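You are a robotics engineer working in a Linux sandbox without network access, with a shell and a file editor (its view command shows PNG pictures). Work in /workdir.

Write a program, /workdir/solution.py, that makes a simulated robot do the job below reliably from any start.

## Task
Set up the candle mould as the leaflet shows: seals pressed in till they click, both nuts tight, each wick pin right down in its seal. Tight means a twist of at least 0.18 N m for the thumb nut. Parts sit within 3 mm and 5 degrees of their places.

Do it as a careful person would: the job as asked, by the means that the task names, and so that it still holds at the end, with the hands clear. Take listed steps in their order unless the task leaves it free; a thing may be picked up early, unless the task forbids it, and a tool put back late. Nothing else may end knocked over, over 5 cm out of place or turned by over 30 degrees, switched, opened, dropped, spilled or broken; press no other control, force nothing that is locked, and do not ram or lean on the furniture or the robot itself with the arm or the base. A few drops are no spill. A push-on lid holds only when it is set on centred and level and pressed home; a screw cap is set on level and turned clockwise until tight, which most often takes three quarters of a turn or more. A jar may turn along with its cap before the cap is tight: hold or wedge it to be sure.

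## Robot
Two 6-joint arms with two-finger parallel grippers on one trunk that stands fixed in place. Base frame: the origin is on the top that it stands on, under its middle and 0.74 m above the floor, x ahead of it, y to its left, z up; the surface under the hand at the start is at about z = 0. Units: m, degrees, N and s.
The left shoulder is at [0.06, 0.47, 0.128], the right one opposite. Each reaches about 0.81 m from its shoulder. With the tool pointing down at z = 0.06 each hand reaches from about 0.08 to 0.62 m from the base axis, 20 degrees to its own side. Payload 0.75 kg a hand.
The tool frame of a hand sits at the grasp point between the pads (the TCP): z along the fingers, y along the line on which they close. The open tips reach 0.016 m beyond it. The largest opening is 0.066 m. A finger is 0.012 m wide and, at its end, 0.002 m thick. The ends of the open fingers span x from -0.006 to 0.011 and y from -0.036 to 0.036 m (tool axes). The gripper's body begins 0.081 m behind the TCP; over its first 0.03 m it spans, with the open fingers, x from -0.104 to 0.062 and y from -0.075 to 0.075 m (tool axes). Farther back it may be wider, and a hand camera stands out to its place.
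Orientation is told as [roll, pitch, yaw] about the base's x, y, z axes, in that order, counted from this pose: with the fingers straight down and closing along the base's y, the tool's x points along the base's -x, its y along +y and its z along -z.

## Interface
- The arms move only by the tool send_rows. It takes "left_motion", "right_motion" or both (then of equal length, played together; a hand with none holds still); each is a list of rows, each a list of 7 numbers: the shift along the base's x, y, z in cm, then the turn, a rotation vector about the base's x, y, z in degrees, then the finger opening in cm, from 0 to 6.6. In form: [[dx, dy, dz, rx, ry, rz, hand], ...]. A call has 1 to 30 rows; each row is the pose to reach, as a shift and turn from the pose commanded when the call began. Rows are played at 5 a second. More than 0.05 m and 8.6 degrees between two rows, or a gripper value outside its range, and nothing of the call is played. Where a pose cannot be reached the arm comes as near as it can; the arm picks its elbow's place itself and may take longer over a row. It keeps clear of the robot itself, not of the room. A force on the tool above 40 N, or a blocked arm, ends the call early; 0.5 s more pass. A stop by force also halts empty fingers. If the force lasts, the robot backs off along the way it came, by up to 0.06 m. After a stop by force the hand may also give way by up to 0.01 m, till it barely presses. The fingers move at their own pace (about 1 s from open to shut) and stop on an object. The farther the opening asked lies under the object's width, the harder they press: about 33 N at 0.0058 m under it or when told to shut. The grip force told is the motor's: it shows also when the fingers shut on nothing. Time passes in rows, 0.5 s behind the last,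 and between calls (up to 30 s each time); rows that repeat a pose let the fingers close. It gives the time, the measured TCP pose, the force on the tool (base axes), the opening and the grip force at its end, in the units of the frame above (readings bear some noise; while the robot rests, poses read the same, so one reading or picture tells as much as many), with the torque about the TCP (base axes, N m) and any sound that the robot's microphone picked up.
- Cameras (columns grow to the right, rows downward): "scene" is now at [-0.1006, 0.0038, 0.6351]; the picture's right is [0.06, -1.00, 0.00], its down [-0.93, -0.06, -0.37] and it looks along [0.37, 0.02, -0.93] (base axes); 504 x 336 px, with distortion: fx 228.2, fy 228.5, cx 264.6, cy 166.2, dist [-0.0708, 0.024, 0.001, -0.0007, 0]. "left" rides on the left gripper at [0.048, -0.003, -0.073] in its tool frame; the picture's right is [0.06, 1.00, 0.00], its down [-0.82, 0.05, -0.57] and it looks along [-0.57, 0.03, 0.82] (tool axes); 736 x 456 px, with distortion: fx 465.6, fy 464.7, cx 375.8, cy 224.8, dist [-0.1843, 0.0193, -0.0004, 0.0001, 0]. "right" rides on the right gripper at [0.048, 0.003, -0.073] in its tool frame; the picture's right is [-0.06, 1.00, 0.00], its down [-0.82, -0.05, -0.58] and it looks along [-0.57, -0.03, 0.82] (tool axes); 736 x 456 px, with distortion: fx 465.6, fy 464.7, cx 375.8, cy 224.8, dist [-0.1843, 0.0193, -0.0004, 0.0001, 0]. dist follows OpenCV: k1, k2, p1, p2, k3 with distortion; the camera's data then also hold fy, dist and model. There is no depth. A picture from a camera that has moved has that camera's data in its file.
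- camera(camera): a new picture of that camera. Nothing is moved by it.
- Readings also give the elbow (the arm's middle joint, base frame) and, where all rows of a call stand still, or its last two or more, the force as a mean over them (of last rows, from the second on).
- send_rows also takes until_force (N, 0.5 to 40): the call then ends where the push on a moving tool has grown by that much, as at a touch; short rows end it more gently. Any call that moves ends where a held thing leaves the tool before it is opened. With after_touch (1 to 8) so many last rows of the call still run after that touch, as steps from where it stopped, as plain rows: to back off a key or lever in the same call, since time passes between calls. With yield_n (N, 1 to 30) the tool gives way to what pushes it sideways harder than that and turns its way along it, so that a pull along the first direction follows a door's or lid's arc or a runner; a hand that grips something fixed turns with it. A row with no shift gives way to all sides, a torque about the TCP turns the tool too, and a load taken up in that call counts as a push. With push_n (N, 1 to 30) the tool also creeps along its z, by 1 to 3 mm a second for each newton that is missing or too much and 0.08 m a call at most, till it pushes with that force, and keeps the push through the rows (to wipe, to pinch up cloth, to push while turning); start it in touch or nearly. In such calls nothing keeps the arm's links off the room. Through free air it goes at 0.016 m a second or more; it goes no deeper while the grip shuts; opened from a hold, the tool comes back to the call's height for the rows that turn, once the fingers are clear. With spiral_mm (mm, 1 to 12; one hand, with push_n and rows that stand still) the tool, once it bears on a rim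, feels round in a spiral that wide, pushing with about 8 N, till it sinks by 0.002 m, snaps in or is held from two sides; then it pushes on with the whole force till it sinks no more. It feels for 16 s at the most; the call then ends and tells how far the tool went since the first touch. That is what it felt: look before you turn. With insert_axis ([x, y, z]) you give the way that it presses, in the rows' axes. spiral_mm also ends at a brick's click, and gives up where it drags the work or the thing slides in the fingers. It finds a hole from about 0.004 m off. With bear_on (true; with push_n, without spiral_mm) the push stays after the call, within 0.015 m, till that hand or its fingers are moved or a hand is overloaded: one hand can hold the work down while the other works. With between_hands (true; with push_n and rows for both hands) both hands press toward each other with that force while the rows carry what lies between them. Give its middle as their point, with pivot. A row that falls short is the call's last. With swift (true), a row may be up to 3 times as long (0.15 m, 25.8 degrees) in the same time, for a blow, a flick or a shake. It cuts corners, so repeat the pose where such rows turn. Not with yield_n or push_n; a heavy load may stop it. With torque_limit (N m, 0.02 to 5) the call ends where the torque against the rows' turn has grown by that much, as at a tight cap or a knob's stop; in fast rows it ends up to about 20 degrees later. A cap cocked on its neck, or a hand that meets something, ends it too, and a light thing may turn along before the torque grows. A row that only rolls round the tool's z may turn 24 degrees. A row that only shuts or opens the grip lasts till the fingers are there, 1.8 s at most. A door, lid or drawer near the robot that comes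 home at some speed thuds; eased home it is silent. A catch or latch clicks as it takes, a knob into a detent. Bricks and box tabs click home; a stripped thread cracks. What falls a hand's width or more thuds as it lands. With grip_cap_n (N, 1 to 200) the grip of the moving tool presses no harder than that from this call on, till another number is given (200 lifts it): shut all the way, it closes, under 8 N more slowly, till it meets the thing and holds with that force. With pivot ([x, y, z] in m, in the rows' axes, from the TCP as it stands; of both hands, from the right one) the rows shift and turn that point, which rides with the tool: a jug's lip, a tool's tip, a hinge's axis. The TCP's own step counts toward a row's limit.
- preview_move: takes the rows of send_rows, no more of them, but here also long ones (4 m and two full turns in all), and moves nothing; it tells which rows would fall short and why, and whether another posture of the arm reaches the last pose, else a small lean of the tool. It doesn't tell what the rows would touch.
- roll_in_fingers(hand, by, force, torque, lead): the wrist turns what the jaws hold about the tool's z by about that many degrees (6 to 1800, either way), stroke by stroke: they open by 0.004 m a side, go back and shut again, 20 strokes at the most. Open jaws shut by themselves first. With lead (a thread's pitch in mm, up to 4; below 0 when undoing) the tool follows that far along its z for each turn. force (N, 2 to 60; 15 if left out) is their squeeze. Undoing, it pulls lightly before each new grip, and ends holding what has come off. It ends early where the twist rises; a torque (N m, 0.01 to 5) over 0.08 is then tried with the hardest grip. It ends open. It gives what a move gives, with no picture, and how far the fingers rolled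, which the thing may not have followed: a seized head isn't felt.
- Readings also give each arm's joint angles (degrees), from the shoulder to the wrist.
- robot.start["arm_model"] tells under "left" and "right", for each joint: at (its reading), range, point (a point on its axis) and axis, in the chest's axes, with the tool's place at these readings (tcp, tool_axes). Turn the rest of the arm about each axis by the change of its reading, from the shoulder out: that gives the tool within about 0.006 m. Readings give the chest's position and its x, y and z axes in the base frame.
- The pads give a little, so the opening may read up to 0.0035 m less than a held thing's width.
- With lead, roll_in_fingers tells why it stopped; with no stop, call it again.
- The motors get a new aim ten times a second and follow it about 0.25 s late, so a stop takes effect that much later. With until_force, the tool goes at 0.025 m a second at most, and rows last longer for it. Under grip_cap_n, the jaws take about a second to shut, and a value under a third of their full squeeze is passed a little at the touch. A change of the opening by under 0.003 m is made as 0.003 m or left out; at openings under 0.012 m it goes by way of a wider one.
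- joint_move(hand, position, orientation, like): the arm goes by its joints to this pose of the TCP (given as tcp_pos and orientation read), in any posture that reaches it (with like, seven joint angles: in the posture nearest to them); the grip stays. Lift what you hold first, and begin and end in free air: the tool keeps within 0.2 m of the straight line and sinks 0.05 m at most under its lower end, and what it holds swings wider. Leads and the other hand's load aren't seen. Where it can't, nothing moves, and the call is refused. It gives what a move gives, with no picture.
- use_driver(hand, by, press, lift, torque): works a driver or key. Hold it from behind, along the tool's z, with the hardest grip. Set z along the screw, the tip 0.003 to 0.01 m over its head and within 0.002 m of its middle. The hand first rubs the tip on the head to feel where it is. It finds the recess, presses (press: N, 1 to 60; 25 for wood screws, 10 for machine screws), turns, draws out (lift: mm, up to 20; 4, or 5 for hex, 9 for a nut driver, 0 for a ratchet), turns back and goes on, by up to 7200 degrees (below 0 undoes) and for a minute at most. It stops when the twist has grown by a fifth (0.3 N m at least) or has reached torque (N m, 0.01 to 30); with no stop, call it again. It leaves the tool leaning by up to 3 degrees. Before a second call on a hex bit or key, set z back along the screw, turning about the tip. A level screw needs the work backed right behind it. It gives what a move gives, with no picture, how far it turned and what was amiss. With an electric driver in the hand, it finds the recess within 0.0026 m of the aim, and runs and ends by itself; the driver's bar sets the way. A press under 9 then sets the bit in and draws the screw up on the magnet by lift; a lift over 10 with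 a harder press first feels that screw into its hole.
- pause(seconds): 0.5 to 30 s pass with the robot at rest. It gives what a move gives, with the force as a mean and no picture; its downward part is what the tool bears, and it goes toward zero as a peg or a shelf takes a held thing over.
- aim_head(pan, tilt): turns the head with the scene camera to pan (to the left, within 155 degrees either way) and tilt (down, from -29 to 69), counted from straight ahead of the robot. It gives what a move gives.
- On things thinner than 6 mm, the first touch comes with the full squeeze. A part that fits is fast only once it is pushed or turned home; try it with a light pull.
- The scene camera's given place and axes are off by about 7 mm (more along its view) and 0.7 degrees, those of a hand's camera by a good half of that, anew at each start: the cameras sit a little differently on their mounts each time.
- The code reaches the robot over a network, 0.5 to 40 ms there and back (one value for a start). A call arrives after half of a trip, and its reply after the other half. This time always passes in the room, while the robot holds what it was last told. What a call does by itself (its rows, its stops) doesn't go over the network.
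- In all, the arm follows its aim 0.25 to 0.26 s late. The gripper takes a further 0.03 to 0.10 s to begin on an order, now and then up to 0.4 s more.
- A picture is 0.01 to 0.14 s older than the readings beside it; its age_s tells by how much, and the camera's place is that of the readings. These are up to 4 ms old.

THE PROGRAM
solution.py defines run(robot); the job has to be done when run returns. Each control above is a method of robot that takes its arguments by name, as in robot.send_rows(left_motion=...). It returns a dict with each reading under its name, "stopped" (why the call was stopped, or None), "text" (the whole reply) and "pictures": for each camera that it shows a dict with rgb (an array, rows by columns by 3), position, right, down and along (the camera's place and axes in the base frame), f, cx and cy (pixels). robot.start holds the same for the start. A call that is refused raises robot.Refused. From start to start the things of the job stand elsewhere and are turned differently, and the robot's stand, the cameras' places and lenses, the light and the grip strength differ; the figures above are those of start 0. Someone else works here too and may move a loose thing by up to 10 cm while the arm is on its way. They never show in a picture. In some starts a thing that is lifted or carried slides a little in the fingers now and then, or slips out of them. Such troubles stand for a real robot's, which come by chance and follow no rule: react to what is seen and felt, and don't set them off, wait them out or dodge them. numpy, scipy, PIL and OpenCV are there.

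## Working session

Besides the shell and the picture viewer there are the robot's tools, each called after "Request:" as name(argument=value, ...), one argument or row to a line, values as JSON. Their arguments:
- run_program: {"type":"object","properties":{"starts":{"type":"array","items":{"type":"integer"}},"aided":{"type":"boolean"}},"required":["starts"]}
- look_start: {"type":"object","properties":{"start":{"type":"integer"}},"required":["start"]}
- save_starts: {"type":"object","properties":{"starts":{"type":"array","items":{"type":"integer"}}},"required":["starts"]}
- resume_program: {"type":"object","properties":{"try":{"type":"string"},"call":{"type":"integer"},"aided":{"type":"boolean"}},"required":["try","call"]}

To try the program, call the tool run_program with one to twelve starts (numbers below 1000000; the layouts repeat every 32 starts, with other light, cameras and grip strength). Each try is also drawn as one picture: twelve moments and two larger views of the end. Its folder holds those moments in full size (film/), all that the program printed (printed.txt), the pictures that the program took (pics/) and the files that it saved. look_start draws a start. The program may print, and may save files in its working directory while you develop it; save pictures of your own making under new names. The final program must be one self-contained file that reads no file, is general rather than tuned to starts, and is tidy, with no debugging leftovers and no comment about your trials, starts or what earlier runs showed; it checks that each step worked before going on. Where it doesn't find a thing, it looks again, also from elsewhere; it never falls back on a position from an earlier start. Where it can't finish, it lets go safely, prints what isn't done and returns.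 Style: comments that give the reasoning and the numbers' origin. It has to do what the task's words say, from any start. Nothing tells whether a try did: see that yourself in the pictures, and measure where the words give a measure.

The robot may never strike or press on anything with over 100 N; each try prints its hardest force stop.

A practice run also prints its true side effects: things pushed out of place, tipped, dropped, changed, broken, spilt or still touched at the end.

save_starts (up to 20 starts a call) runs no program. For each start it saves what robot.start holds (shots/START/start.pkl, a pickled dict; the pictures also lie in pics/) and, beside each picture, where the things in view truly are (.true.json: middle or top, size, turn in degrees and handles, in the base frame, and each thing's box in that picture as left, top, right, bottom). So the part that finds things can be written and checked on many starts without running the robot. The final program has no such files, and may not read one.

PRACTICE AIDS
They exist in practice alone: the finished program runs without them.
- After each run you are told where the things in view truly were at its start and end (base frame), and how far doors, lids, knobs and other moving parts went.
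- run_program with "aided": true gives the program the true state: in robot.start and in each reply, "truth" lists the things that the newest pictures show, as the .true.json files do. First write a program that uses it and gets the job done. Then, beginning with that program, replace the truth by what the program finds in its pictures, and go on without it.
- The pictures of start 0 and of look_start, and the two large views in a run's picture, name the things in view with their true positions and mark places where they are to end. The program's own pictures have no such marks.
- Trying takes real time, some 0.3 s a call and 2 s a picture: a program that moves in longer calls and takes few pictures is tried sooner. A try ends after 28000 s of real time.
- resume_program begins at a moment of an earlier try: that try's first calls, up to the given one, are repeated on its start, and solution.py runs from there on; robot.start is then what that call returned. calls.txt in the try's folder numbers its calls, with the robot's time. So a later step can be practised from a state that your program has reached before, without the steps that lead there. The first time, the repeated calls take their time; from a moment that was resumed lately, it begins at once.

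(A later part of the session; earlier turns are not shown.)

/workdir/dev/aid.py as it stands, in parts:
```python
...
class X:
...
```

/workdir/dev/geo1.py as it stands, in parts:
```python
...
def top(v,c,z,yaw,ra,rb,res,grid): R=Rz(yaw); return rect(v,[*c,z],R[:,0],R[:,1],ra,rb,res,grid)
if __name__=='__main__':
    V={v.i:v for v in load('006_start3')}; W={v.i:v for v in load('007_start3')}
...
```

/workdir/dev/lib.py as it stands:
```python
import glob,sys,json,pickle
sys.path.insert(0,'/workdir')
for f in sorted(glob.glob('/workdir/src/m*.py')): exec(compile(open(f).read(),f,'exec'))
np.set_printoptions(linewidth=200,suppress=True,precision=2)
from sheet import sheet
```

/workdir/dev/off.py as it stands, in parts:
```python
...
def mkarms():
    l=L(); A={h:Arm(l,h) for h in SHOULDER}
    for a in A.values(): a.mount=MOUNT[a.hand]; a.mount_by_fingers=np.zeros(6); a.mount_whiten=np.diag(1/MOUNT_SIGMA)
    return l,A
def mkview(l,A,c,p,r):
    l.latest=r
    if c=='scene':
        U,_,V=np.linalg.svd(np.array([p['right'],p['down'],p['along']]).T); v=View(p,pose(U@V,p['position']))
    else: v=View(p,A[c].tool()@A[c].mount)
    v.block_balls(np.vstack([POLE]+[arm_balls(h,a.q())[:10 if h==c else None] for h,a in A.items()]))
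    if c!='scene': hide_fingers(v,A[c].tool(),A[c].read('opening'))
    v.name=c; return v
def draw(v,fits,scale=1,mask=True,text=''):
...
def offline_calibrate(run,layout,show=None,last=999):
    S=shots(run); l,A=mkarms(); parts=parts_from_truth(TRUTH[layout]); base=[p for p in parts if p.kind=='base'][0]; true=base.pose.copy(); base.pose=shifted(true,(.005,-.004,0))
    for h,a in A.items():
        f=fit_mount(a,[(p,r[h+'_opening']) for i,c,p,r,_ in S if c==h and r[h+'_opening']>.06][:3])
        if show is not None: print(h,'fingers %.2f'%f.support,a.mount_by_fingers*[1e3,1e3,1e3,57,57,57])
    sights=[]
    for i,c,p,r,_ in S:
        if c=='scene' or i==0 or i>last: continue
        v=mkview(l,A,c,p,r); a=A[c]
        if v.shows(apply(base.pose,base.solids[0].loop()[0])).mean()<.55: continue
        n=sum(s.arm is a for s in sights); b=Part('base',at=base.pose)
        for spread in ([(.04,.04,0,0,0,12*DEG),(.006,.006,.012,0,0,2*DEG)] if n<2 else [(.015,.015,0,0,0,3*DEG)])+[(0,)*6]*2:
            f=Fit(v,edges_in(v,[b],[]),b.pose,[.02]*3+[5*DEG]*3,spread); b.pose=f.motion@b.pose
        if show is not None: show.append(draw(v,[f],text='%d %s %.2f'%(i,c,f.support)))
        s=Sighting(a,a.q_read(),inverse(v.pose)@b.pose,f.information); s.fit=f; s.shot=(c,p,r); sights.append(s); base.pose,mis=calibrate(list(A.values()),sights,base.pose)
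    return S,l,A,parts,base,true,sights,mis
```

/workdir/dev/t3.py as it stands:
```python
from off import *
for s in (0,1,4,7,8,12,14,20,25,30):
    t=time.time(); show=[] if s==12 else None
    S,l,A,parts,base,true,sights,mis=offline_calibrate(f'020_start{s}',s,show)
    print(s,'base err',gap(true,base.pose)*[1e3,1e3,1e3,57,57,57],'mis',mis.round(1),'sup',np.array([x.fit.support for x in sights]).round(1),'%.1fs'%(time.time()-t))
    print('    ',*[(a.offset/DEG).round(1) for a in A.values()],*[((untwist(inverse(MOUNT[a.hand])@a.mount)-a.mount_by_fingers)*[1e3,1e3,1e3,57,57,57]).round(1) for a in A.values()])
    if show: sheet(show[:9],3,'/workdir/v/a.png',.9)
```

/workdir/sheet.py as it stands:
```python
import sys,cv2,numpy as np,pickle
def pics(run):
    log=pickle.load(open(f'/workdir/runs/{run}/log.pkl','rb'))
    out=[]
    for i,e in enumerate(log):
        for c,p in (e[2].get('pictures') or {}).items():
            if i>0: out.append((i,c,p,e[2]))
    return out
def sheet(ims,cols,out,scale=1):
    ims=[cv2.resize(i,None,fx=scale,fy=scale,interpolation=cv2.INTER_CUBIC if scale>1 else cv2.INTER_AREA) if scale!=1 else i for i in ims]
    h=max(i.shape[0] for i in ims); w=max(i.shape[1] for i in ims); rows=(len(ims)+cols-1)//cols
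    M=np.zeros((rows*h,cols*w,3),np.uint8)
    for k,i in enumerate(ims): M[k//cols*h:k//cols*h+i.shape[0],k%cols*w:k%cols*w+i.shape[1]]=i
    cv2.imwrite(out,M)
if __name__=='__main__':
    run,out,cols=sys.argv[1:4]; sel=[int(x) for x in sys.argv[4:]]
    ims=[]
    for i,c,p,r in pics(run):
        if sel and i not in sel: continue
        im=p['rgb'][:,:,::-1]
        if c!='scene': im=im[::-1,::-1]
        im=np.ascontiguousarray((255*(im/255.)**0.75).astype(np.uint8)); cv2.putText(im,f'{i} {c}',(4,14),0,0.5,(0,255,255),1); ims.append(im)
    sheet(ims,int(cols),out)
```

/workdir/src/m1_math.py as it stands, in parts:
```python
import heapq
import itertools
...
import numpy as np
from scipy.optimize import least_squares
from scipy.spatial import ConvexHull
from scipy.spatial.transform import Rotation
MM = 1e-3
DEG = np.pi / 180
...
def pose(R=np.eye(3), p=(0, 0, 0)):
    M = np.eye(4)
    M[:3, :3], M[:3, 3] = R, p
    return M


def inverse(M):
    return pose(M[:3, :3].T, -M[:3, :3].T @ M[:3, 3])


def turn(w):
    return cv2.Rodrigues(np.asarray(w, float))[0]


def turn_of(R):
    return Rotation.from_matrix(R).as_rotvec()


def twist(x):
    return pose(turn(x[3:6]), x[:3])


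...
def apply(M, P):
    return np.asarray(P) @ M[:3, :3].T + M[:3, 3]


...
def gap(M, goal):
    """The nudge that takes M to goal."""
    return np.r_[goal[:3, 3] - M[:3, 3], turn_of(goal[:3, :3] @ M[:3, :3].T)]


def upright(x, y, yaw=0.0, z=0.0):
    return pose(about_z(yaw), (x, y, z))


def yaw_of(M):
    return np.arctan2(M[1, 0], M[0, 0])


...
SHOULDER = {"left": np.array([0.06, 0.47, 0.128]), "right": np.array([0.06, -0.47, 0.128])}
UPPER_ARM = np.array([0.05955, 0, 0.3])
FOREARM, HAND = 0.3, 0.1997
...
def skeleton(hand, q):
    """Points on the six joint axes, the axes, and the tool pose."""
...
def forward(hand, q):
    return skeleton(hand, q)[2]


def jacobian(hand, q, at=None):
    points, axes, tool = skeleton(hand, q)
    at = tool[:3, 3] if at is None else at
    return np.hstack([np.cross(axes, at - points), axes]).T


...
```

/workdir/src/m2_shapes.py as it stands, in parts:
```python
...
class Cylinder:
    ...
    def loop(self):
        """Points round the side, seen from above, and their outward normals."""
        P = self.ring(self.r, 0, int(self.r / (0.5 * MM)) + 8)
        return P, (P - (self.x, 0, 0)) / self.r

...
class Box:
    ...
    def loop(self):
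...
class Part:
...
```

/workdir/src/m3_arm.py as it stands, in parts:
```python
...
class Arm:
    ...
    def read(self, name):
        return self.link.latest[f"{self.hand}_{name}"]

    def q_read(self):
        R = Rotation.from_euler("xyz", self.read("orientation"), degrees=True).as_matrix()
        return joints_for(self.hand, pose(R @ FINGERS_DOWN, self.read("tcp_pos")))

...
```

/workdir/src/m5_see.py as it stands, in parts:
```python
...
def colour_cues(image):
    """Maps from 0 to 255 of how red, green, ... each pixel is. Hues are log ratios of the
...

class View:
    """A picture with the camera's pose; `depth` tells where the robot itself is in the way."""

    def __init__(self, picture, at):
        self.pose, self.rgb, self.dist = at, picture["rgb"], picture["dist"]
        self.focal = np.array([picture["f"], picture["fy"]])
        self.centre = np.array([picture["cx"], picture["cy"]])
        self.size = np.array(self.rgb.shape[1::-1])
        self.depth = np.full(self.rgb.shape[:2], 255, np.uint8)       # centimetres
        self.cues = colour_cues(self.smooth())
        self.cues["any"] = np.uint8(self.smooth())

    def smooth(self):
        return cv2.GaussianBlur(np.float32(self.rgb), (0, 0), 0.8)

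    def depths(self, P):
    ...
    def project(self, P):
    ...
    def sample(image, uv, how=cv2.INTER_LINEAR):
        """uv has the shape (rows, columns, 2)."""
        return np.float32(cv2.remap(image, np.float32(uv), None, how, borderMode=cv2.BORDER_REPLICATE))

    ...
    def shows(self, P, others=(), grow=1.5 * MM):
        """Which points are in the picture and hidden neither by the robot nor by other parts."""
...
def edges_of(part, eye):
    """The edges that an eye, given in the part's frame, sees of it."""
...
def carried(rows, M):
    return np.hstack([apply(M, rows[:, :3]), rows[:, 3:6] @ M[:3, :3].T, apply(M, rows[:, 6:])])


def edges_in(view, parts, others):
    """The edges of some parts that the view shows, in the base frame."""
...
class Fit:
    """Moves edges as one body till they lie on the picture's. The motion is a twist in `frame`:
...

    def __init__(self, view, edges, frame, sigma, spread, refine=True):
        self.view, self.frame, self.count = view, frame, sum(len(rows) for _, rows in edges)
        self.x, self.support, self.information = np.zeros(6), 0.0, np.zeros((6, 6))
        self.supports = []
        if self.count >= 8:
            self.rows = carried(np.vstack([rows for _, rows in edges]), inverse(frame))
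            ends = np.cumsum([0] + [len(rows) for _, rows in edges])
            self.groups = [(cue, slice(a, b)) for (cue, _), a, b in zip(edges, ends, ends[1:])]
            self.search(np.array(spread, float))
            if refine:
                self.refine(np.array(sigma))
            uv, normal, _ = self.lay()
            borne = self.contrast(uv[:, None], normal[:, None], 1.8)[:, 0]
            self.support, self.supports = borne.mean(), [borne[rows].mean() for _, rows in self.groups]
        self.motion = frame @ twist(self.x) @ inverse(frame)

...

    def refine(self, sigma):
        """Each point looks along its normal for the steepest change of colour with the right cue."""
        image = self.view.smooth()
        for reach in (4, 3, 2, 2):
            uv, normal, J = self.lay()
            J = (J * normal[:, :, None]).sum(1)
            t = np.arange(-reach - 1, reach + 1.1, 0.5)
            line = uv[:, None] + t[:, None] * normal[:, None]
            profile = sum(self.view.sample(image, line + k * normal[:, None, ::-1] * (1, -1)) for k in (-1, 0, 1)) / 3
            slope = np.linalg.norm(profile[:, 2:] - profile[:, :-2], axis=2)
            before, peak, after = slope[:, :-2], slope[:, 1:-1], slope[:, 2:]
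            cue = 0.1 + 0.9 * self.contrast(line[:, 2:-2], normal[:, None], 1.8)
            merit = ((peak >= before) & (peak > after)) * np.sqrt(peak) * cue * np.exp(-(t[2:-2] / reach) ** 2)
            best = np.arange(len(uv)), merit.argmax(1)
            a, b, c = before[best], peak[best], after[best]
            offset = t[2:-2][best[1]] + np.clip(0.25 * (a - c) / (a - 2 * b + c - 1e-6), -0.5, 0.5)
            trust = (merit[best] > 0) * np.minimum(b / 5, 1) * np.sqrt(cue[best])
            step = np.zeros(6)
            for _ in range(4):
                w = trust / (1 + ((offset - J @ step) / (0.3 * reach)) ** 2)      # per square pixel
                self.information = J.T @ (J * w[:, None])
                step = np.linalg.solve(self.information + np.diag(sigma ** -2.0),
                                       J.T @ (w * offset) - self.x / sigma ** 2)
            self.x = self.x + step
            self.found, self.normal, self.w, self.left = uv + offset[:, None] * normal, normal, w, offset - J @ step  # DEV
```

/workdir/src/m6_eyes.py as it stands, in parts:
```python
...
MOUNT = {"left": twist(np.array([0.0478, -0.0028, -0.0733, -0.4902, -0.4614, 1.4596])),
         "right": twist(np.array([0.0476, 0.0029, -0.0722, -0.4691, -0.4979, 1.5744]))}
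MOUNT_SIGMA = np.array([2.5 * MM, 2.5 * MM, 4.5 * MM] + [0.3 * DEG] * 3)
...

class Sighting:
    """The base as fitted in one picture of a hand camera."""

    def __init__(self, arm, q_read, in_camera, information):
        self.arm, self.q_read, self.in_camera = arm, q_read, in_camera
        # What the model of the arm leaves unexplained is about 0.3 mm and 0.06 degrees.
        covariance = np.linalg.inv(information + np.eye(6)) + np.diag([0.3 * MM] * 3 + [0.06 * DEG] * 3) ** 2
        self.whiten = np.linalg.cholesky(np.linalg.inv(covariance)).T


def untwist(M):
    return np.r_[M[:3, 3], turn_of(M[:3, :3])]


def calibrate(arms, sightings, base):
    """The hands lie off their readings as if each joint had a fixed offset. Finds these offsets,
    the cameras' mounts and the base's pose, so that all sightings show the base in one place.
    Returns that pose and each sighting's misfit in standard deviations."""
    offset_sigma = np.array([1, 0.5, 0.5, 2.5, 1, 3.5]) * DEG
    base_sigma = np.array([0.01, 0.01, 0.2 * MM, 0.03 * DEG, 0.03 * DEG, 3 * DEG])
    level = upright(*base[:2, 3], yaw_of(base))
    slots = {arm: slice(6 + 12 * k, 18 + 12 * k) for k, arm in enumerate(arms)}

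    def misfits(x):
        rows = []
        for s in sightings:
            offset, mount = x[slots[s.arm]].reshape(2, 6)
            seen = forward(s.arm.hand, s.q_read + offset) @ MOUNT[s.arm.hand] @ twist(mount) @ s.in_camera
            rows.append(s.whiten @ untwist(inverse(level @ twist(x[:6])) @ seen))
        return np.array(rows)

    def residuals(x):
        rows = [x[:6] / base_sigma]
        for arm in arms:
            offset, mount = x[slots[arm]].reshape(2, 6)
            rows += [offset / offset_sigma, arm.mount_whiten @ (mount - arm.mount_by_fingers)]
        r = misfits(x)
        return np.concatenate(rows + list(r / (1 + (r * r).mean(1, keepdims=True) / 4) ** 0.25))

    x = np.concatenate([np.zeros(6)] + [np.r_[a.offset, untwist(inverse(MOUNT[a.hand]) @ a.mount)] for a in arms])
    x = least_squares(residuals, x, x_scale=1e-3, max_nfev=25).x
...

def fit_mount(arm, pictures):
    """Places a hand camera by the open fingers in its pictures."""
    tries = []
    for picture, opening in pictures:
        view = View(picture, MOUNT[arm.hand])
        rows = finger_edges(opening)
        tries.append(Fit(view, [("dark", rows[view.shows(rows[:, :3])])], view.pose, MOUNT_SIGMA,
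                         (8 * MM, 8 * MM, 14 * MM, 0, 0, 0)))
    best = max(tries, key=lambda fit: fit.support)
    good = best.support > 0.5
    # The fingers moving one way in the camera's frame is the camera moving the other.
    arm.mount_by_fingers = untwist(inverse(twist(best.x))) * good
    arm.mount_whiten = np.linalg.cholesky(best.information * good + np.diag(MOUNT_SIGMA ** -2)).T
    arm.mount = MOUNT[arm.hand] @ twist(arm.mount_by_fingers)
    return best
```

View /workdir/v/a.png

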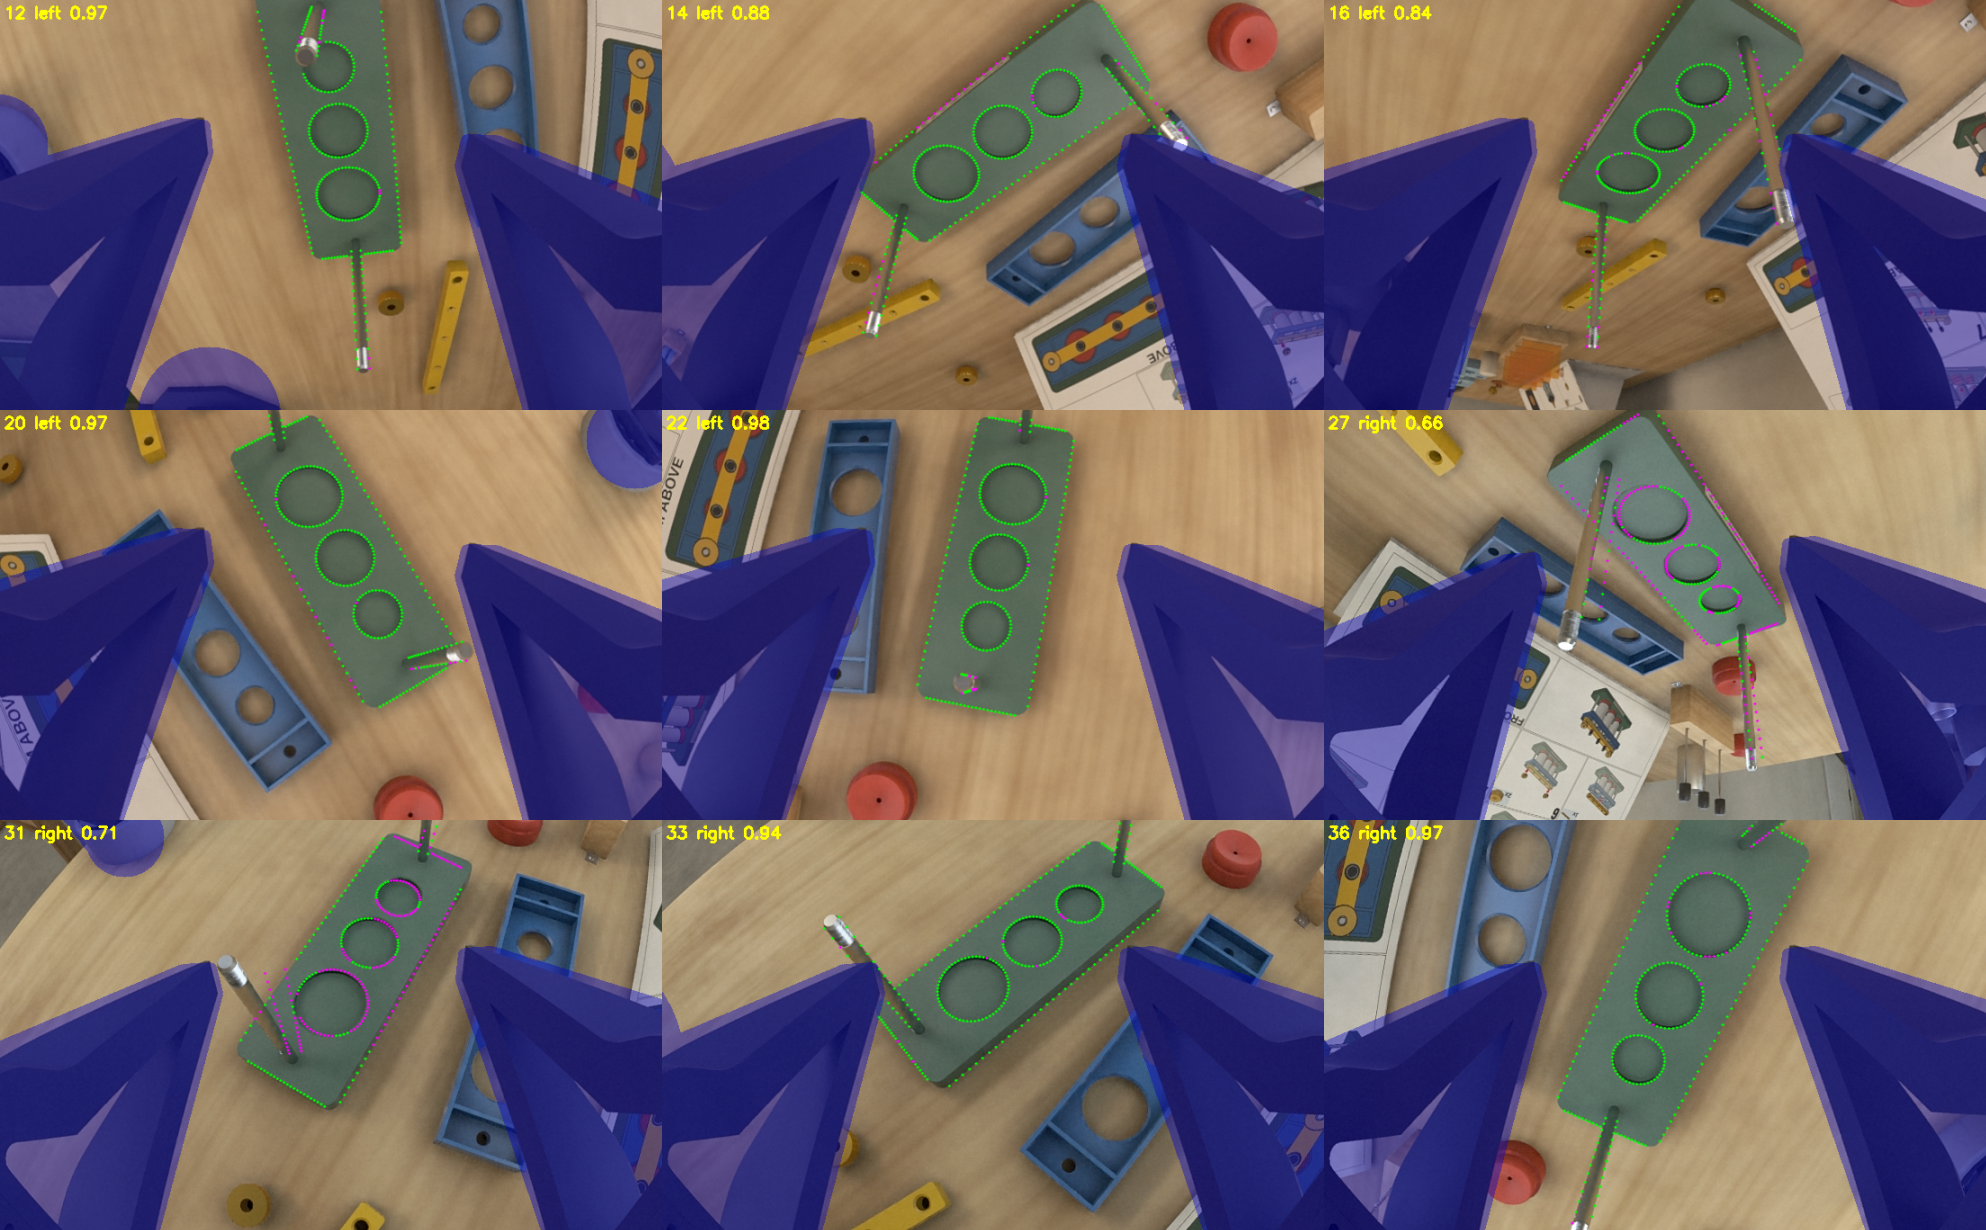

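```bash
cd /workdir && python3 - <<'E'
s=open('src/m5_see.py').read()
s=s.replace("def __init__(self, view, edges, frame, sigma, spread, refine=True):","def __init__(self, view, edges, frame, sigma, spread, reaches=(4, 3, 2, 2)):")
s=s.replace("""            if refine:
                self.refine(np.array(sigma))
""","""            for reach in reaches:
                self.refine(np.array(sigma), reach)
""")
a=s.index("    def refine(self, sigma):"); body=s[a:]
lines=body.split('\n'); new=['    def refine(self, sigma, reach):','        """Each point looks `reach` pixels along its normal for the steepest change of colour','        that has the right cue; the twist is then solved for with outliers weighted down."""']
for l in lines[4:]: new.append(l[4:] if l.startswith('            ') else l)
s=s[:a]+'\n'.join(new)
s=s.replace("self.view.sample(image, line + k","self.view.sample(smoothed(self.view), line + k")
s=s.replace("""        self.cues = colour_cues(self.smooth())
        self.cues["any"] = np.uint8(self.smooth())

    def smooth(self):
        return cv2.GaussianBlur(np.float32(self.rgb), (0, 0), 0.8)
""","""        self.cues = colour_cues(smoothed(self))
        self.cues["any"] = np.uint8(smoothed(self))
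""")
s=s.replace("class View:",'''@functools.lru_cache(maxsize=2)
def smoothed(view):
    return cv2.GaussianBlur(np.float32(view.rgb), (0, 0), 0.8)


class View:''')
open('src/m5_see.py','w').write(s)
s=open('src/m1_math.py').read().replace("from scipy.optimize import least_squares\n","").replace("import heapq","import functools\nimport heapq"); open('src/m1_math.py','w').write(s)
s=open('src/m6_eyes.py').read()
a=s.index("class Sighting:"); b=s.index("def fit_mount")
s=s[:a]+'''class Sighting:
    """The base as fitted in one picture of a hand camera."""

    def __init__(self, arm, q_read, in_camera, information):
        self.arm, self.q_read, self.in_camera = arm, q_read, in_camera
        # What the model of the arm leaves unexplained is about 0.3 mm and 0.06 degrees.
        jitter = np.diag([0.3 * MM] * 3 + [0.06 * DEG] * 3) ** 2
        self.information = np.linalg.inv(np.linalg.inv(information + np.eye(6)) + jitter)
        self.misfit = 0.0


def untwist(M):
    return np.r_[M[:3, 3], turn_of(M[:3, :3])]


def calibrate(arms, sightings, base):
    """The hands lie off their readings as if each joint had a fixed offset. Finds these offsets
    and the cameras' mounts so that all sightings show the base in one place, level on the top,
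    and returns that place."""
    offset_sigma = np.array([1, 0.5, 0.5, 2.5, 1.5, 2.5]) * DEG
    base_sigma = np.array([0.1, 0.1, 0.2 * MM, 0.03 * DEG, 0.03 * DEG, 1])
    n = 6 + 12 * len(arms)
    for _ in range(8):
        H, g = np.zeros((n, n)), np.zeros(n)
        H[:6, :6] = np.diag(base_sigma ** -2)
        g[:6] = H[:6, :6] @ untwist(inverse(upright(*base[:2, 3], yaw_of(base))) @ base)
        for k, arm in enumerate(arms):
            joints, mount = slice(6 + 12 * k, 12 + 12 * k), slice(12 + 12 * k, 18 + 12 * k)
            H[joints, joints], H[mount, mount] = np.diag(offset_sigma ** -2), arm.mount_information
            g[joints] = arm.offset / offset_sigma ** 2
            g[mount] = arm.mount_information @ untwist(inverse(arm.mount_by_fingers) @ arm.mount)
            for s in (s for s in sightings if s.arm is arm):
                q = s.q_read + arm.offset
                camera = inverse(base) @ forward(arm.hand, q) @ arm.mount
                miss = untwist(camera @ s.in_camera)
                J = np.zeros((6, n))
                J[:, :6] = -np.eye(6)
                J[:, joints] = np.kron(np.eye(2), base[:3, :3].T) @ jacobian(arm.hand, q, base[:3, 3])
                J[:, mount] = np.kron(np.eye(2), camera[:3, :3])
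                J[:3, mount][:, 3:] = np.cross(camera[:3, 3], camera[:3, :3].T).T
                s.misfit = np.sqrt(miss @ s.information @ miss / 6)
                weighted = J.T @ s.information / (1 + (s.misfit / 2) ** 2)
                H, g = H + weighted @ J, g + weighted @ miss
        step = -np.linalg.solve(H, g).reshape(-1, 6)
        base = base @ twist(step[0])
        for arm, joints, mount in zip(arms, step[1::2], step[2::2]):
            arm.offset, arm.mount = arm.offset + joints, arm.mount @ twist(mount)
    return base


'''+s[b:]
a=s.index("    # The fingers moving one way")
s=s[:a]+'''    # The fingers moving one way in the camera's frame is the camera moving the other.
    arm.mount = arm.mount_by_fingers = MOUNT[arm.hand] @ inverse(twist(best.x * good))
    arm.mount_information = best.information * good + np.diag(MOUNT_SIGMA ** -2)
    return best
'''
open('src/m6_eyes.py','w').write(s)
s=open('dev/off.py').read()
s=s.replace("a.mount_by_fingers=np.zeros(6); a.mount_whiten=np.diag(1/MOUNT_SIGMA)","a.mount_by_fingers=a.mount")
s=s.replace("a.mount_by_fingers*[1e3","untwist(inverse(MOUNT[h])@a.mount)*[1e3")
a=s.index("        for spread in ("); b=s.index("        if show is not None: show.append")
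s=s[:a]+'''        for spread,reaches in ([((.04,.04,0,0,0,12*DEG),(16,12,9))] if n<3 else [((.015,.015,0,0,0,3*DEG),(9,))])+[((0,)*6,(12,8,6,4)),((0,)*6,(3,2,2))]:
            f=Fit(v,edges_in(v,[b],[]),b.pose,[.02]*3+[3*DEG]*3,spread,reaches); b.pose=f.motion@b.pose
'''+s[b:]
s=s.replace("base.pose,mis=calibrate(list(A.values()),sights,base.pose)","base.pose=calibrate(list(A.values()),sights,base.pose); mis=np.array([s.misfit for s in sights])")
open('dev/off.py','w').write(s)
E
sed -i 's/((untwist(inverse(MOUNT\[a.hand\])@a.mount)-a.mount_by_fingers)/(untwist(inverse(a.mount_by_fingers)@a.mount)/' dev/t3.py; cd dev; python3 t3.py
```

```text
0 base err [ 1.49 -2.16  0.02  0.01  0.02 -0.87] mis [0.9 0.8 0.5 6.3 0.6 0.5 0.9 1.5 5.7 1.  1.3 2.1] sup [1.  0.9 0.9 1.  1.  1.  0.9 0.8 1.  1.  1.  0.9] 4.2s
     [-1.   0.2 -0.1  0.9 -2.2 -0.9] [-0.5  0.5 -0.1 -1.5  2.1  1.9] [ 0.2 -0.2 -0.  -0.1 -0.1 -0. ] [-0.1 -0.1 -0.  -0.1  0.   0. ]
1 base err [5.62 2.36 0.06 0.01 0.03 0.53] mis [0.8 0.9 0.9 0.7 1.3 1.6 1.3 1.6 1.5 1.7] sup [1.  0.9 0.9 1.  1.  0.8 0.8 0.9 1.  1. ] 3.5s
     [-0.   0.2 -0.1  1.4 -0.5  0.3] [ 0.6  0.4  0.1 -0.9 -2.8 -0.2] [ 0.2 -0.1 -0.  -0.1 -0.1 -0. ] [-0.  -0.  -0.1 -0.   0.   0. ]
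4 base err [-5.53  0.85  0.04 -0.02 -0.02  0.35] mis [0.9 0.7 1.3 1.3 0.5 1.6 2.5 1.2 1.8 1. ] sup [1.  0.9 0.9 1.  1.  0.8 0.9 1.  1.  1. ] 4.1s
     [-0.3 -0.1  0.5  1.6  1.2 -1.9] [ 2.4  0.2 -0.2 -5.  -0.3 -1.6] [ 0.2 -0.1 -0.  -0.1 -0.1 -0. ] [-0.7 -0.2 -0.1 -0.1  0.4  0. ]
7 base err [ 2.62  4.12  0.12 -0.02  0.    0.32] mis [1.2 1.3 1.4 1.  0.9 1.4 1.6 0.5 1.1 0.5 1.3] sup [1.  1.  0.9 1.  1.  1.  0.8 0.9 0.9 1.  1. ] 3.8s
     [ 0.1  0.3 -0.1  1.9  0.6  3.1] [ 0.   0.2 -0.5  1.1 -1.1  2.9] [-0.1 -0.1 -0.  -0.1  0.   0. ] [-0.2 -0.4  0.  -0.3  0.1  0. ]
8 base err [-0.22 -1.46  0.18  0.02 -0.03  0.16] mis [10.   0.9  2.6  1.1  1.2  3.2  1.   1.   0.9  1.5] sup [0.9 0.9 0.8 1.  1.  0.8 0.8 0.9 1.  1. ] 3.9s
     [ 3.1 -0.2 -0.1 -7.2  1.9  1.7] [-0.   0.1  0.1 -0.8  0.6 -1.3] [ 0.1 -0.2  0.  -0.1 -0.1 -0. ] [-0.  -0.3 -0.  -0.3  0.  -0. ]
left fingers 0.96 [ 0.09 -0.01 -4.    0.41  0.25  0.03]
right fingers 0.99 [ 0.29 -1.6  -9.14  0.04 -0.14  0.22]
12 base err [-4.5  -1.65  0.06 -0.01  0.02 -0.35] mis [ 1.   0.5  1.   0.9  1.5 14.5  9.1  1.4  1.6  0.7] sup [1.  0.9 0.8 1.  1.  0.6 0.8 0.9 1.  1. ] 3.9s
     [-0.6  0.1  0.3  0.8  0.1  1.6] [ 0.8  0.6 -0.2 -3.6  2.1  1.6] [ 0.2 -0.  -0.  -0.  -0.1 -0. ] [-0.6 -0.3  0.  -0.3  0.3  0. ]
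14 base err [ 3.39  0.41  0.08 -0.03 -0.04 -1.23] mis [0.6 1.3 1.2 2.3 0.9 1.8 1.6 1.3 1.4 1. ] sup [1.  0.9 1.  1.  1.  0.8 0.8 1.  1.  1. ] 4.7s
     [-1.3  0.3 -0.1  2.7 -1.6  1.8] [-1.6 -0.1 -0.3  2.8  1.6 -4.2] [-0.4 -0.  -0.1 -0.1  0.2  0. ] [-0.2 -0.  -0.  -0.   0.1  0. ]
20 base err [ 2.55  0.61  0.12 -0.02  0.01 -0.59] mis [1.5 0.2 1.1 2.  1.  1.5 0.8 1.3 1.9 1. ] sup [1.  0.9 0.9 1.  1.  0.8 0.8 0.9 1.  1. ] 3.8s
     [-1.4  0.5  0.2  3.5 -1.9  0.4] [-0.4 -0.1  0.2  0.4 -0.4 -1.8] [-0.2 -0.2 -0.  -0.1  0.1 -0. ] [-0.3 -0.1 -0.1 -0.1  0.2  0. ]
25 base err [ 4.88  1.04  0.05 -0.   -0.03 -0.15] mis [0.6 0.9 2.2 0.7 1.4 0.7 1.5 0.5 1.6 0.7 1.2] sup [1.  1.  0.9 1.  1.  1.  0.8 0.9 0.8 1.  0.9] 3.9s
     [ 0.8 -0.2  0.5 -1.2 -1.2  2.9] [-1.1 -0.1  0.1  2.5 -0.7  0.4] [ 0.  -0.2 -0.  -0.2 -0.   0. ] [-0.1 -0.4 -0.  -0.3  0.  -0. ]
30 base err [ 3.73  1.64  0.17 -0.01 -0.04 -0.22] mis [0.9 1.  1.4 1.  1.5 3.5 1.2 1.  1.1 1.4] sup [1.  0.9 0.8 1.  1.  0.8 0.8 0.9 1.  1. ] 3.1s
     [ 0.4 -0.1  0.3 -0.3 -0.6  2. ] [-1.4  0.1 -0.6  3.4  0.6 -1.2] [ 0.  -0.3  0.  -0.2 -0.  -0. ] [-0.2 -0.3 -0.  -0.3  0.1  0. ]
```

```bash
cd /workdir && python3 - <<'E'
s=open('dev/off.py').read()
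a=s.index("    sights=[]")
s=s[:a]+'''    V=[]
    for i,c,p,r,_ in S:
        if c=='scene' or i==0 or i>last: continue
        v=mkview(l,A,c,p,r); v.q=A[c].q_read(); v.i=i; v.shot=(c,p,r)
        if v.shows(apply(base.pose,base.solids[0].loop()[0])).mean()>.55: V.append(v)
    for stages in ([((.04,.04,0,0,0,12*DEG),(16,12,9)),((0,)*6,(12,8,6,4))],[((.008,.008,0,0,0,2*DEG),(9,6,4,3))],[((0,)*6,(4,3,2,2))]):
        sights=[]
        for v in V:
            a=A[v.name]; v.pose=forward(a.hand,v.q+a.offset)@a.mount; b=Part('base',at=base.pose)
            for spread,reaches in stages:
                f=Fit(v,edges_in(v,[b],[]),b.pose,[.02]*3+[3*DEG]*3,spread,reaches); b.pose=f.motion@b.pose
            s=Sighting(a,v.q,inverse(v.pose)@b.pose,f.information); s.fit=f; s.shot=v.shot; s.view=v; s.seen=b.pose; sights.append(s)
        base.pose=calibrate(list(A.values()),sights,base.pose); mis=np.array([s.misfit for s in sights])
    if show is not None: show+=[draw(s.view,[s.fit],text='%d %.2f %.1f'%(s.view.i,s.fit.support,s.misfit)) for s in sights]
    return S,l,A,parts,base,true,sights,mis
'''
open('dev/off.py','w').write(s)
E
cat > dev/t4.py <<'E'
from off import *
import lib
G=sys.modules['lib'].__dict__
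def dimfit(items,keys,fixed=None):
    """items: (view, parts, frame, sigma) with parts at fitted pose; returns increments in mm"""
    A=np.eye(len(keys))*1e-3; b=np.zeros(len(keys))
    for v,part,sigma in items:
        eye=apply(inverse(part.pose),v.pose[:3,3])
        E0=edges_of(part,eye); keep=[v.shows(carried(r,part.pose)[:,:3],getattr(v,'others',())) for _,r in E0]
        mk=lambda E:[(c,carried(r[k],part.pose@np.diag([1,part.squash,1,1]))) for (c,r),k in zip(E,keep) if k.any()]
        f=Fit(v,mk(E0),part.pose,sigma,(0,)*6,(3,2,2))
        if f.count<8: continue
        uv,n,J=f.lay(); J=(J*n[:,:,None]).sum(1); r=((f.found-uv)*n).sum(1); K=[]
        for k in keys:
            D[k]+=1e-4; E=edges_of(part,eye); D[k]-=1e-4
            if [len(x) for _,x in E]!=[len(x) for _,x in E0]: K.append(0*r); continue
            P=np.vstack([x for _,x in mk(E)])[:,:3]; K.append(((v.project(apply(f.motion,P))-uv)*n).sum(1)/1e-4)
        K=np.array(K).T; Hx=J.T@(J*f.w[:,None])+np.diag(np.array(sigma)**-2.); C=K.T@(J*f.w[:,None]); g=J.T@(f.w*r)-f.x/np.array(sigma)**2
        A+=K.T@(K*f.w[:,None])-C@np.linalg.solve(Hx,C.T); b+=K.T@(f.w*r)-C@np.linalg.solve(Hx,g)
        part.pose=f.motion@part.pose; v.res=np.sqrt((f.w*r*r).sum()/f.w.sum())
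    d=np.linalg.solve(A,b)
    for k,x in zip(keys,d): D[k]+=x
    print({k:round(float(D[k]),2) for k in keys},'sd',np.sqrt(np.diag(np.linalg.inv(A))).round(2),'res %.2f'%np.mean([getattr(v,'res',0) for v,_,_ in items]))
if __name__=='__main__':
    items=[]; out=[]
    for s in (0,1,4,7,8,12,14,20,25,30):
        S,l,A,parts,base,true,sights,mis=offline_calibrate(f'020_start{s}',s)
        print(s,'base err',gap(true,base.pose)*[1e3,1e3,1e3,57,57,57],'mis',mis.round(1))
        items+=[(x.view,Part('base',at=x.seen),[.02]*3+[.05]*3) for x in sights[::2]]
        out.append((true,{h:(a.offset,a.mount,a.mount_by_fingers,a.mount_information) for h,a in A.items()},[(x.arm.hand,x.q_read,x.in_camera,x.information) for x in sights]))
    pickle.dump(out,open('sights.pkl','wb'))
    for k in range(4): dimfit(items,['by','bz','s0','s1','s2','x0','x1','x2','bx'])
E
cd dev; python3 t4.py
```

```text
0 base err [ 1.47 -2.16  0.02  0.01  0.02 -0.88] mis [0.8 0.8 0.5 6.1 0.6 0.5 0.9 1.6 4.3 1.1 1.2 2. ]
1 base err [5.59 2.33 0.06 0.01 0.03 0.54] mis [0.8 0.9 0.9 0.7 1.1 1.6 1.2 1.6 1.5 1.6]
4 base err [-5.28  0.86  0.08 -0.03 -0.02  0.39] mis [0.9 0.7 1.3 1.3 0.5 1.6 1.8 1.1 2.  1.1]
7 base err [ 3.87  4.4   0.06 -0.02  0.    0.06] mis [0.9 1.  1.  1.1 1.1 1.3 0.7 0.8 0.5 1.2]
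8 base err [-0.58 -1.45  0.16  0.02 -0.03  0.27] mis [0.7 0.9 2.4 1.3 1.1 3.4 1.  1.  0.9 1.6]
12 base err [-5.08 -2.6   0.04 -0.    0.04 -0.27] mis [1.  0.7 1.3 0.9 1.4 1.7 1.5 1.6 2.  1.1]
14 base err [ 3.39  0.34  0.08 -0.03 -0.04 -1.23] mis [0.6 1.3 1.2 1.4 0.9 1.8 1.5 1.3 1.4 1. ]
20 base err [ 2.55  0.58  0.13 -0.02  0.01 -0.58] mis [1.5 0.2 1.1 2.  0.8 1.5 0.8 1.3 1.8 1. ]
25 base err [ 6.03  1.38 -0.01 -0.01 -0.03 -0.39] mis [0.7 0.7 0.7 1.4 0.7 1.1 0.4 1.2 0.7 0.9]
30 base err [ 3.7   1.62  0.17 -0.01 -0.04 -0.22] mis [0.9 1.  1.4 1.  1.5 3.4 1.2 0.9 1.1 1.3]
{'by': 40.16, 'bz': 15.72, 's0': 17.81, 's1': 21.81, 's2': 25.81, 'x0': -56.12, 'x1': -7.05, 'x2': 49.96, 'bx': 115.33} sd [0.03 0.26 0.02 0.02 0.02 0.04 0.04 0.04 0.06] res 0.33
{'by': 40.21, 'bz': 15.47, 's0': 17.81, 's1': 21.82, 's2': 25.81, 'x0': -56.16, 'x1': -7.08, 'x2': 49.95, 'bx': 115.45} sd [0.03 0.26 0.02 0.02 0.02 0.04 0.03 0.04 0.06] res 0.32
{'by': 40.23, 'bz': 15.39, 's0': 17.81, 's1': 21.82, 's2': 25.82, 'x0': -56.18, 'x1': -7.08, 'x2': 49.95, 'bx': 115.5} sd [0.03 0.26 0.02 0.02 0.02 0.04 0.03 0.04 0.06] res 0.32
{'by': 40.24, 'bz': 15.36, 's0': 17.82, 's1': 21.82, 's2': 25.82, 'x0': -56.19, 'x1': -7.09, 'x2': 49.95, 'bx': 115.53} sd [0.03 0.26 0.02 0.02 0.02 0.04 0.03 0.04 0.06] res 0.32
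```

```bash
cd /workdir/dev && cat > t5.py <<'E'
from lib import *
from scipy.optimize import least_squares
out=pickle.load(open('sights.pkl','rb'))
def load(hand,q):
    points, axes, tool = skeleton(hand, q)
    masses = [(1, 0.79, (points[1] + 2 * points[2]) / 3),(2, 0.73, points[2] + 0.62 * (points[4] - points[2])),(4, 0.72, apply(tool, (-0.007, 0, -0.104)))]
    return sum((np.arange(6) <= last) * (axes * np.cross(centre - points, (0, 0, -9.81 * mass))).sum(1) for last, mass, centre in masses)
def fk(hand,q,e):
    R=np.eye(3); p=SHOULDER[hand]+e['sh']; R=turn(e['tilt'])
    for j,link in enumerate([None,None,UPPER_ARM*(1+e['len'][0]/.3),None,(0,0,FOREARM+e['len'][1]),None]):
        if link is not None: p=p+R@link
        R=R@(about_z if j in(0,3,5) else about_y)(q[j])
    return pose(R,p+(HAND+e['len'][2])*R[:,2])
SIG=dict(sh=[.003]*3,tilt=[.005]*3,len=[.002]*3,flex=[.002]*3,rel=[.003]*3+[.005]*3)
def run(extra,fix,verbose=False):
    tot=[];X=[]
    for true,A,S in out:
        c=0
        for h in A:
            o,m,mf,mi=A[h]; W=np.linalg.cholesky(mi).T; ss=[(q,M,np.linalg.cholesky(I).T,load(h,q)) for hh,q,M,I in S if hh==h]
            sig=np.concatenate([SIG[k] for k in extra]) if extra else np.zeros(0)
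            def f(x,parts=False):
                e={k:np.zeros(len(v)) for k,v in SIG.items()}; i=12
                for k in extra: e[k]=x[i:i+len(SIG[k])]; i+=len(SIG[k])
                r=np.array([Wk@untwist(inverse(true)@fk(h,q+x[:6]+L*np.array([0,e['flex'][0],e['flex'][1],0,e['flex'][2],0]),e)@twist(e['rel'])@mf@twist(x[6:12])@M) for q,M,Wk,L in ss])
                if parts: return np.sqrt((r**2).mean(1))
                return np.r_[(r/(1+(r**2).mean(1,keepdims=True)/4)**.25).ravel(),x[:6]/(3*DEG),W@x[6:12],x[12:]/sig]
            r=least_squares(f,np.r_[o,np.zeros(6+len(sig))],x_scale=1e-3,max_nfev=12); c+=2*r.cost; X.append(r.x[12:])
        tot.append(c)
    print(extra,np.round(tot),round(sum(tot)))
    if extra: print('    mean',np.mean(X,0)*1e3,'sd',np.std(X,0)*1e3)
for e in ([],['sh'],['tilt'],['len'],['flex'],['rel'],['sh','tilt'],['len','rel']): run(e,True)
E
python3 t5.py
```

```text
[] [308. 216. 192. 168. 143. 195. 221. 144. 137. 176.] 1900
['sh'] [193.  89. 100.  62.  82.  85.  91.  91.  50.  88.] 931
    mean [-0.35 -1.14 -1.02] sd [5.18 2.98 0.86]
['tilt'] [280. 177. 169. 135. 102. 195. 126.  85. 110. 139.] 1518
    mean [-1.48  3.63 -0.02] sd [6.87 7.63 0.17]
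['len'] [260. 133. 120.  64. 106.  82. 175. 113.  54. 105.] 1212
    mean [-0.66  0.2  -1.43] sd [1.79 1.8  1.68]
['flex'] [268. 213. 146. 144. 119. 143. 211. 139. 119. 170.] 1672
    mean [0.03 0.14 0.49] sd [1.1 1.3 1.2]
['rel'] [275. 158. 163. 142. 117. 184. 167.  99.  89. 134.] 1528
    mean [-0.07  0.06 -1.24  0.34 -0.98  0.02] sd [0.55 0.72 1.03 3.25 2.1  0.31]
['sh', 'tilt'] [179.  59.  71.  51.  64.  65.  54.  64.  45.  57.] 710
    mean [-0.61 -0.69 -0.95 -1.91  2.88  0.  ] sd [4.46 2.32 0.76 5.4  5.01 0.14]
['len', 'rel'] [232. 108.  93.  52.  88.  75. 145.  91.  39.  91.] 1015
    mean [-0.69  0.21 -0.42  0.    0.06 -0.93  0.22 -1.34  0.02] sd [1.86 1.83 0.58 0.53 0.73 1.3  3.48 2.23 0.31]
```

```bash
cd /workdir/dev && sed -i 's/^for e in.*/for e in (["sh"],["sh","tilt","len"],["sh","tilt","rel"],["sh","tilt","flex"]): run(e,True)/; s/^SIG=dict(sh=\[.003\]\*3/SIG=dict(sh=[.006]*3/' t5.py && cat >> t5.py <<'E'
E
sed -i "s/^    if extra: print('    mean'.*/&\n    if extra==['sh']: print((np.array(X).reshape(10,6)*1e3).round(1))/" t5.py; python3 t5.py
```

```text
['sh'] [185.  80.  94.  58.  75.  81.  74.  83.  46.  83.] 860
    mean [-0.45 -1.29 -1.08] sd [5.73 3.17 0.96]
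[[ -9.1   0.3   0.3   5.1  -0.1  -0.5]
 [ -1.9  -1.1  -0.7 -10.3   1.   -1.3]
 [  8.1  -0.4   0.2   2.1   1.8  -2.8]
 [ -1.9  -2.8   0.1  -3.6  -4.6  -1.6]
 [  6.9   6.4  -1.9   2.4  -0.6  -2.1]
 [  0.3  -1.2  -0.5   5.6   3.5  -1.5]
 [ -8.3  -2.   -0.4   9.3  -7.8  -1.9]
 [ -8.6  -4.5  -1.3   1.9  -2.3  -1.9]
 [ -5.2  -0.4   0.5  -0.6  -4.5  -0.7]
 [ -3.3  -0.5  -0.8   2.1  -5.8  -2.8]]
['sh', 'tilt', 'len'] [144.  34.  50.  36.  35.  40.  33.  33.  30.  39.] 473
    mean [-0.78 -0.44 -2.19 -1.1   2.22  0.01  0.36  0.41 -1.16] sd [5.12 2.38 0.83 4.32 4.65 0.13 0.68 0.58 0.58]
['sh', 'tilt', 'rel'] [149.  31.  43.  30.  29.  37.  31.  30.  28.  33.] 441
    mean [-0.14 -0.74 -2.39 -1.16  1.43  0.01 -0.02  0.11 -1.6  -0.33 -0.74  0.05] sd [5.33 2.6  0.9  4.42 4.58 0.13 0.22 0.2  0.37 2.31 1.15 0.3 ]
['sh', 'tilt', 'flex'] [163.  39.  53.  46.  49.  50.  41.  50.  35.  49.] 575
    mean [-0.94 -0.83 -0.49 -1.1   2.68  0.01 -0.52  0.92  1.01] sd [5.01 2.5  0.79 4.28 4.62 0.14 0.35 0.49 0.52]
```

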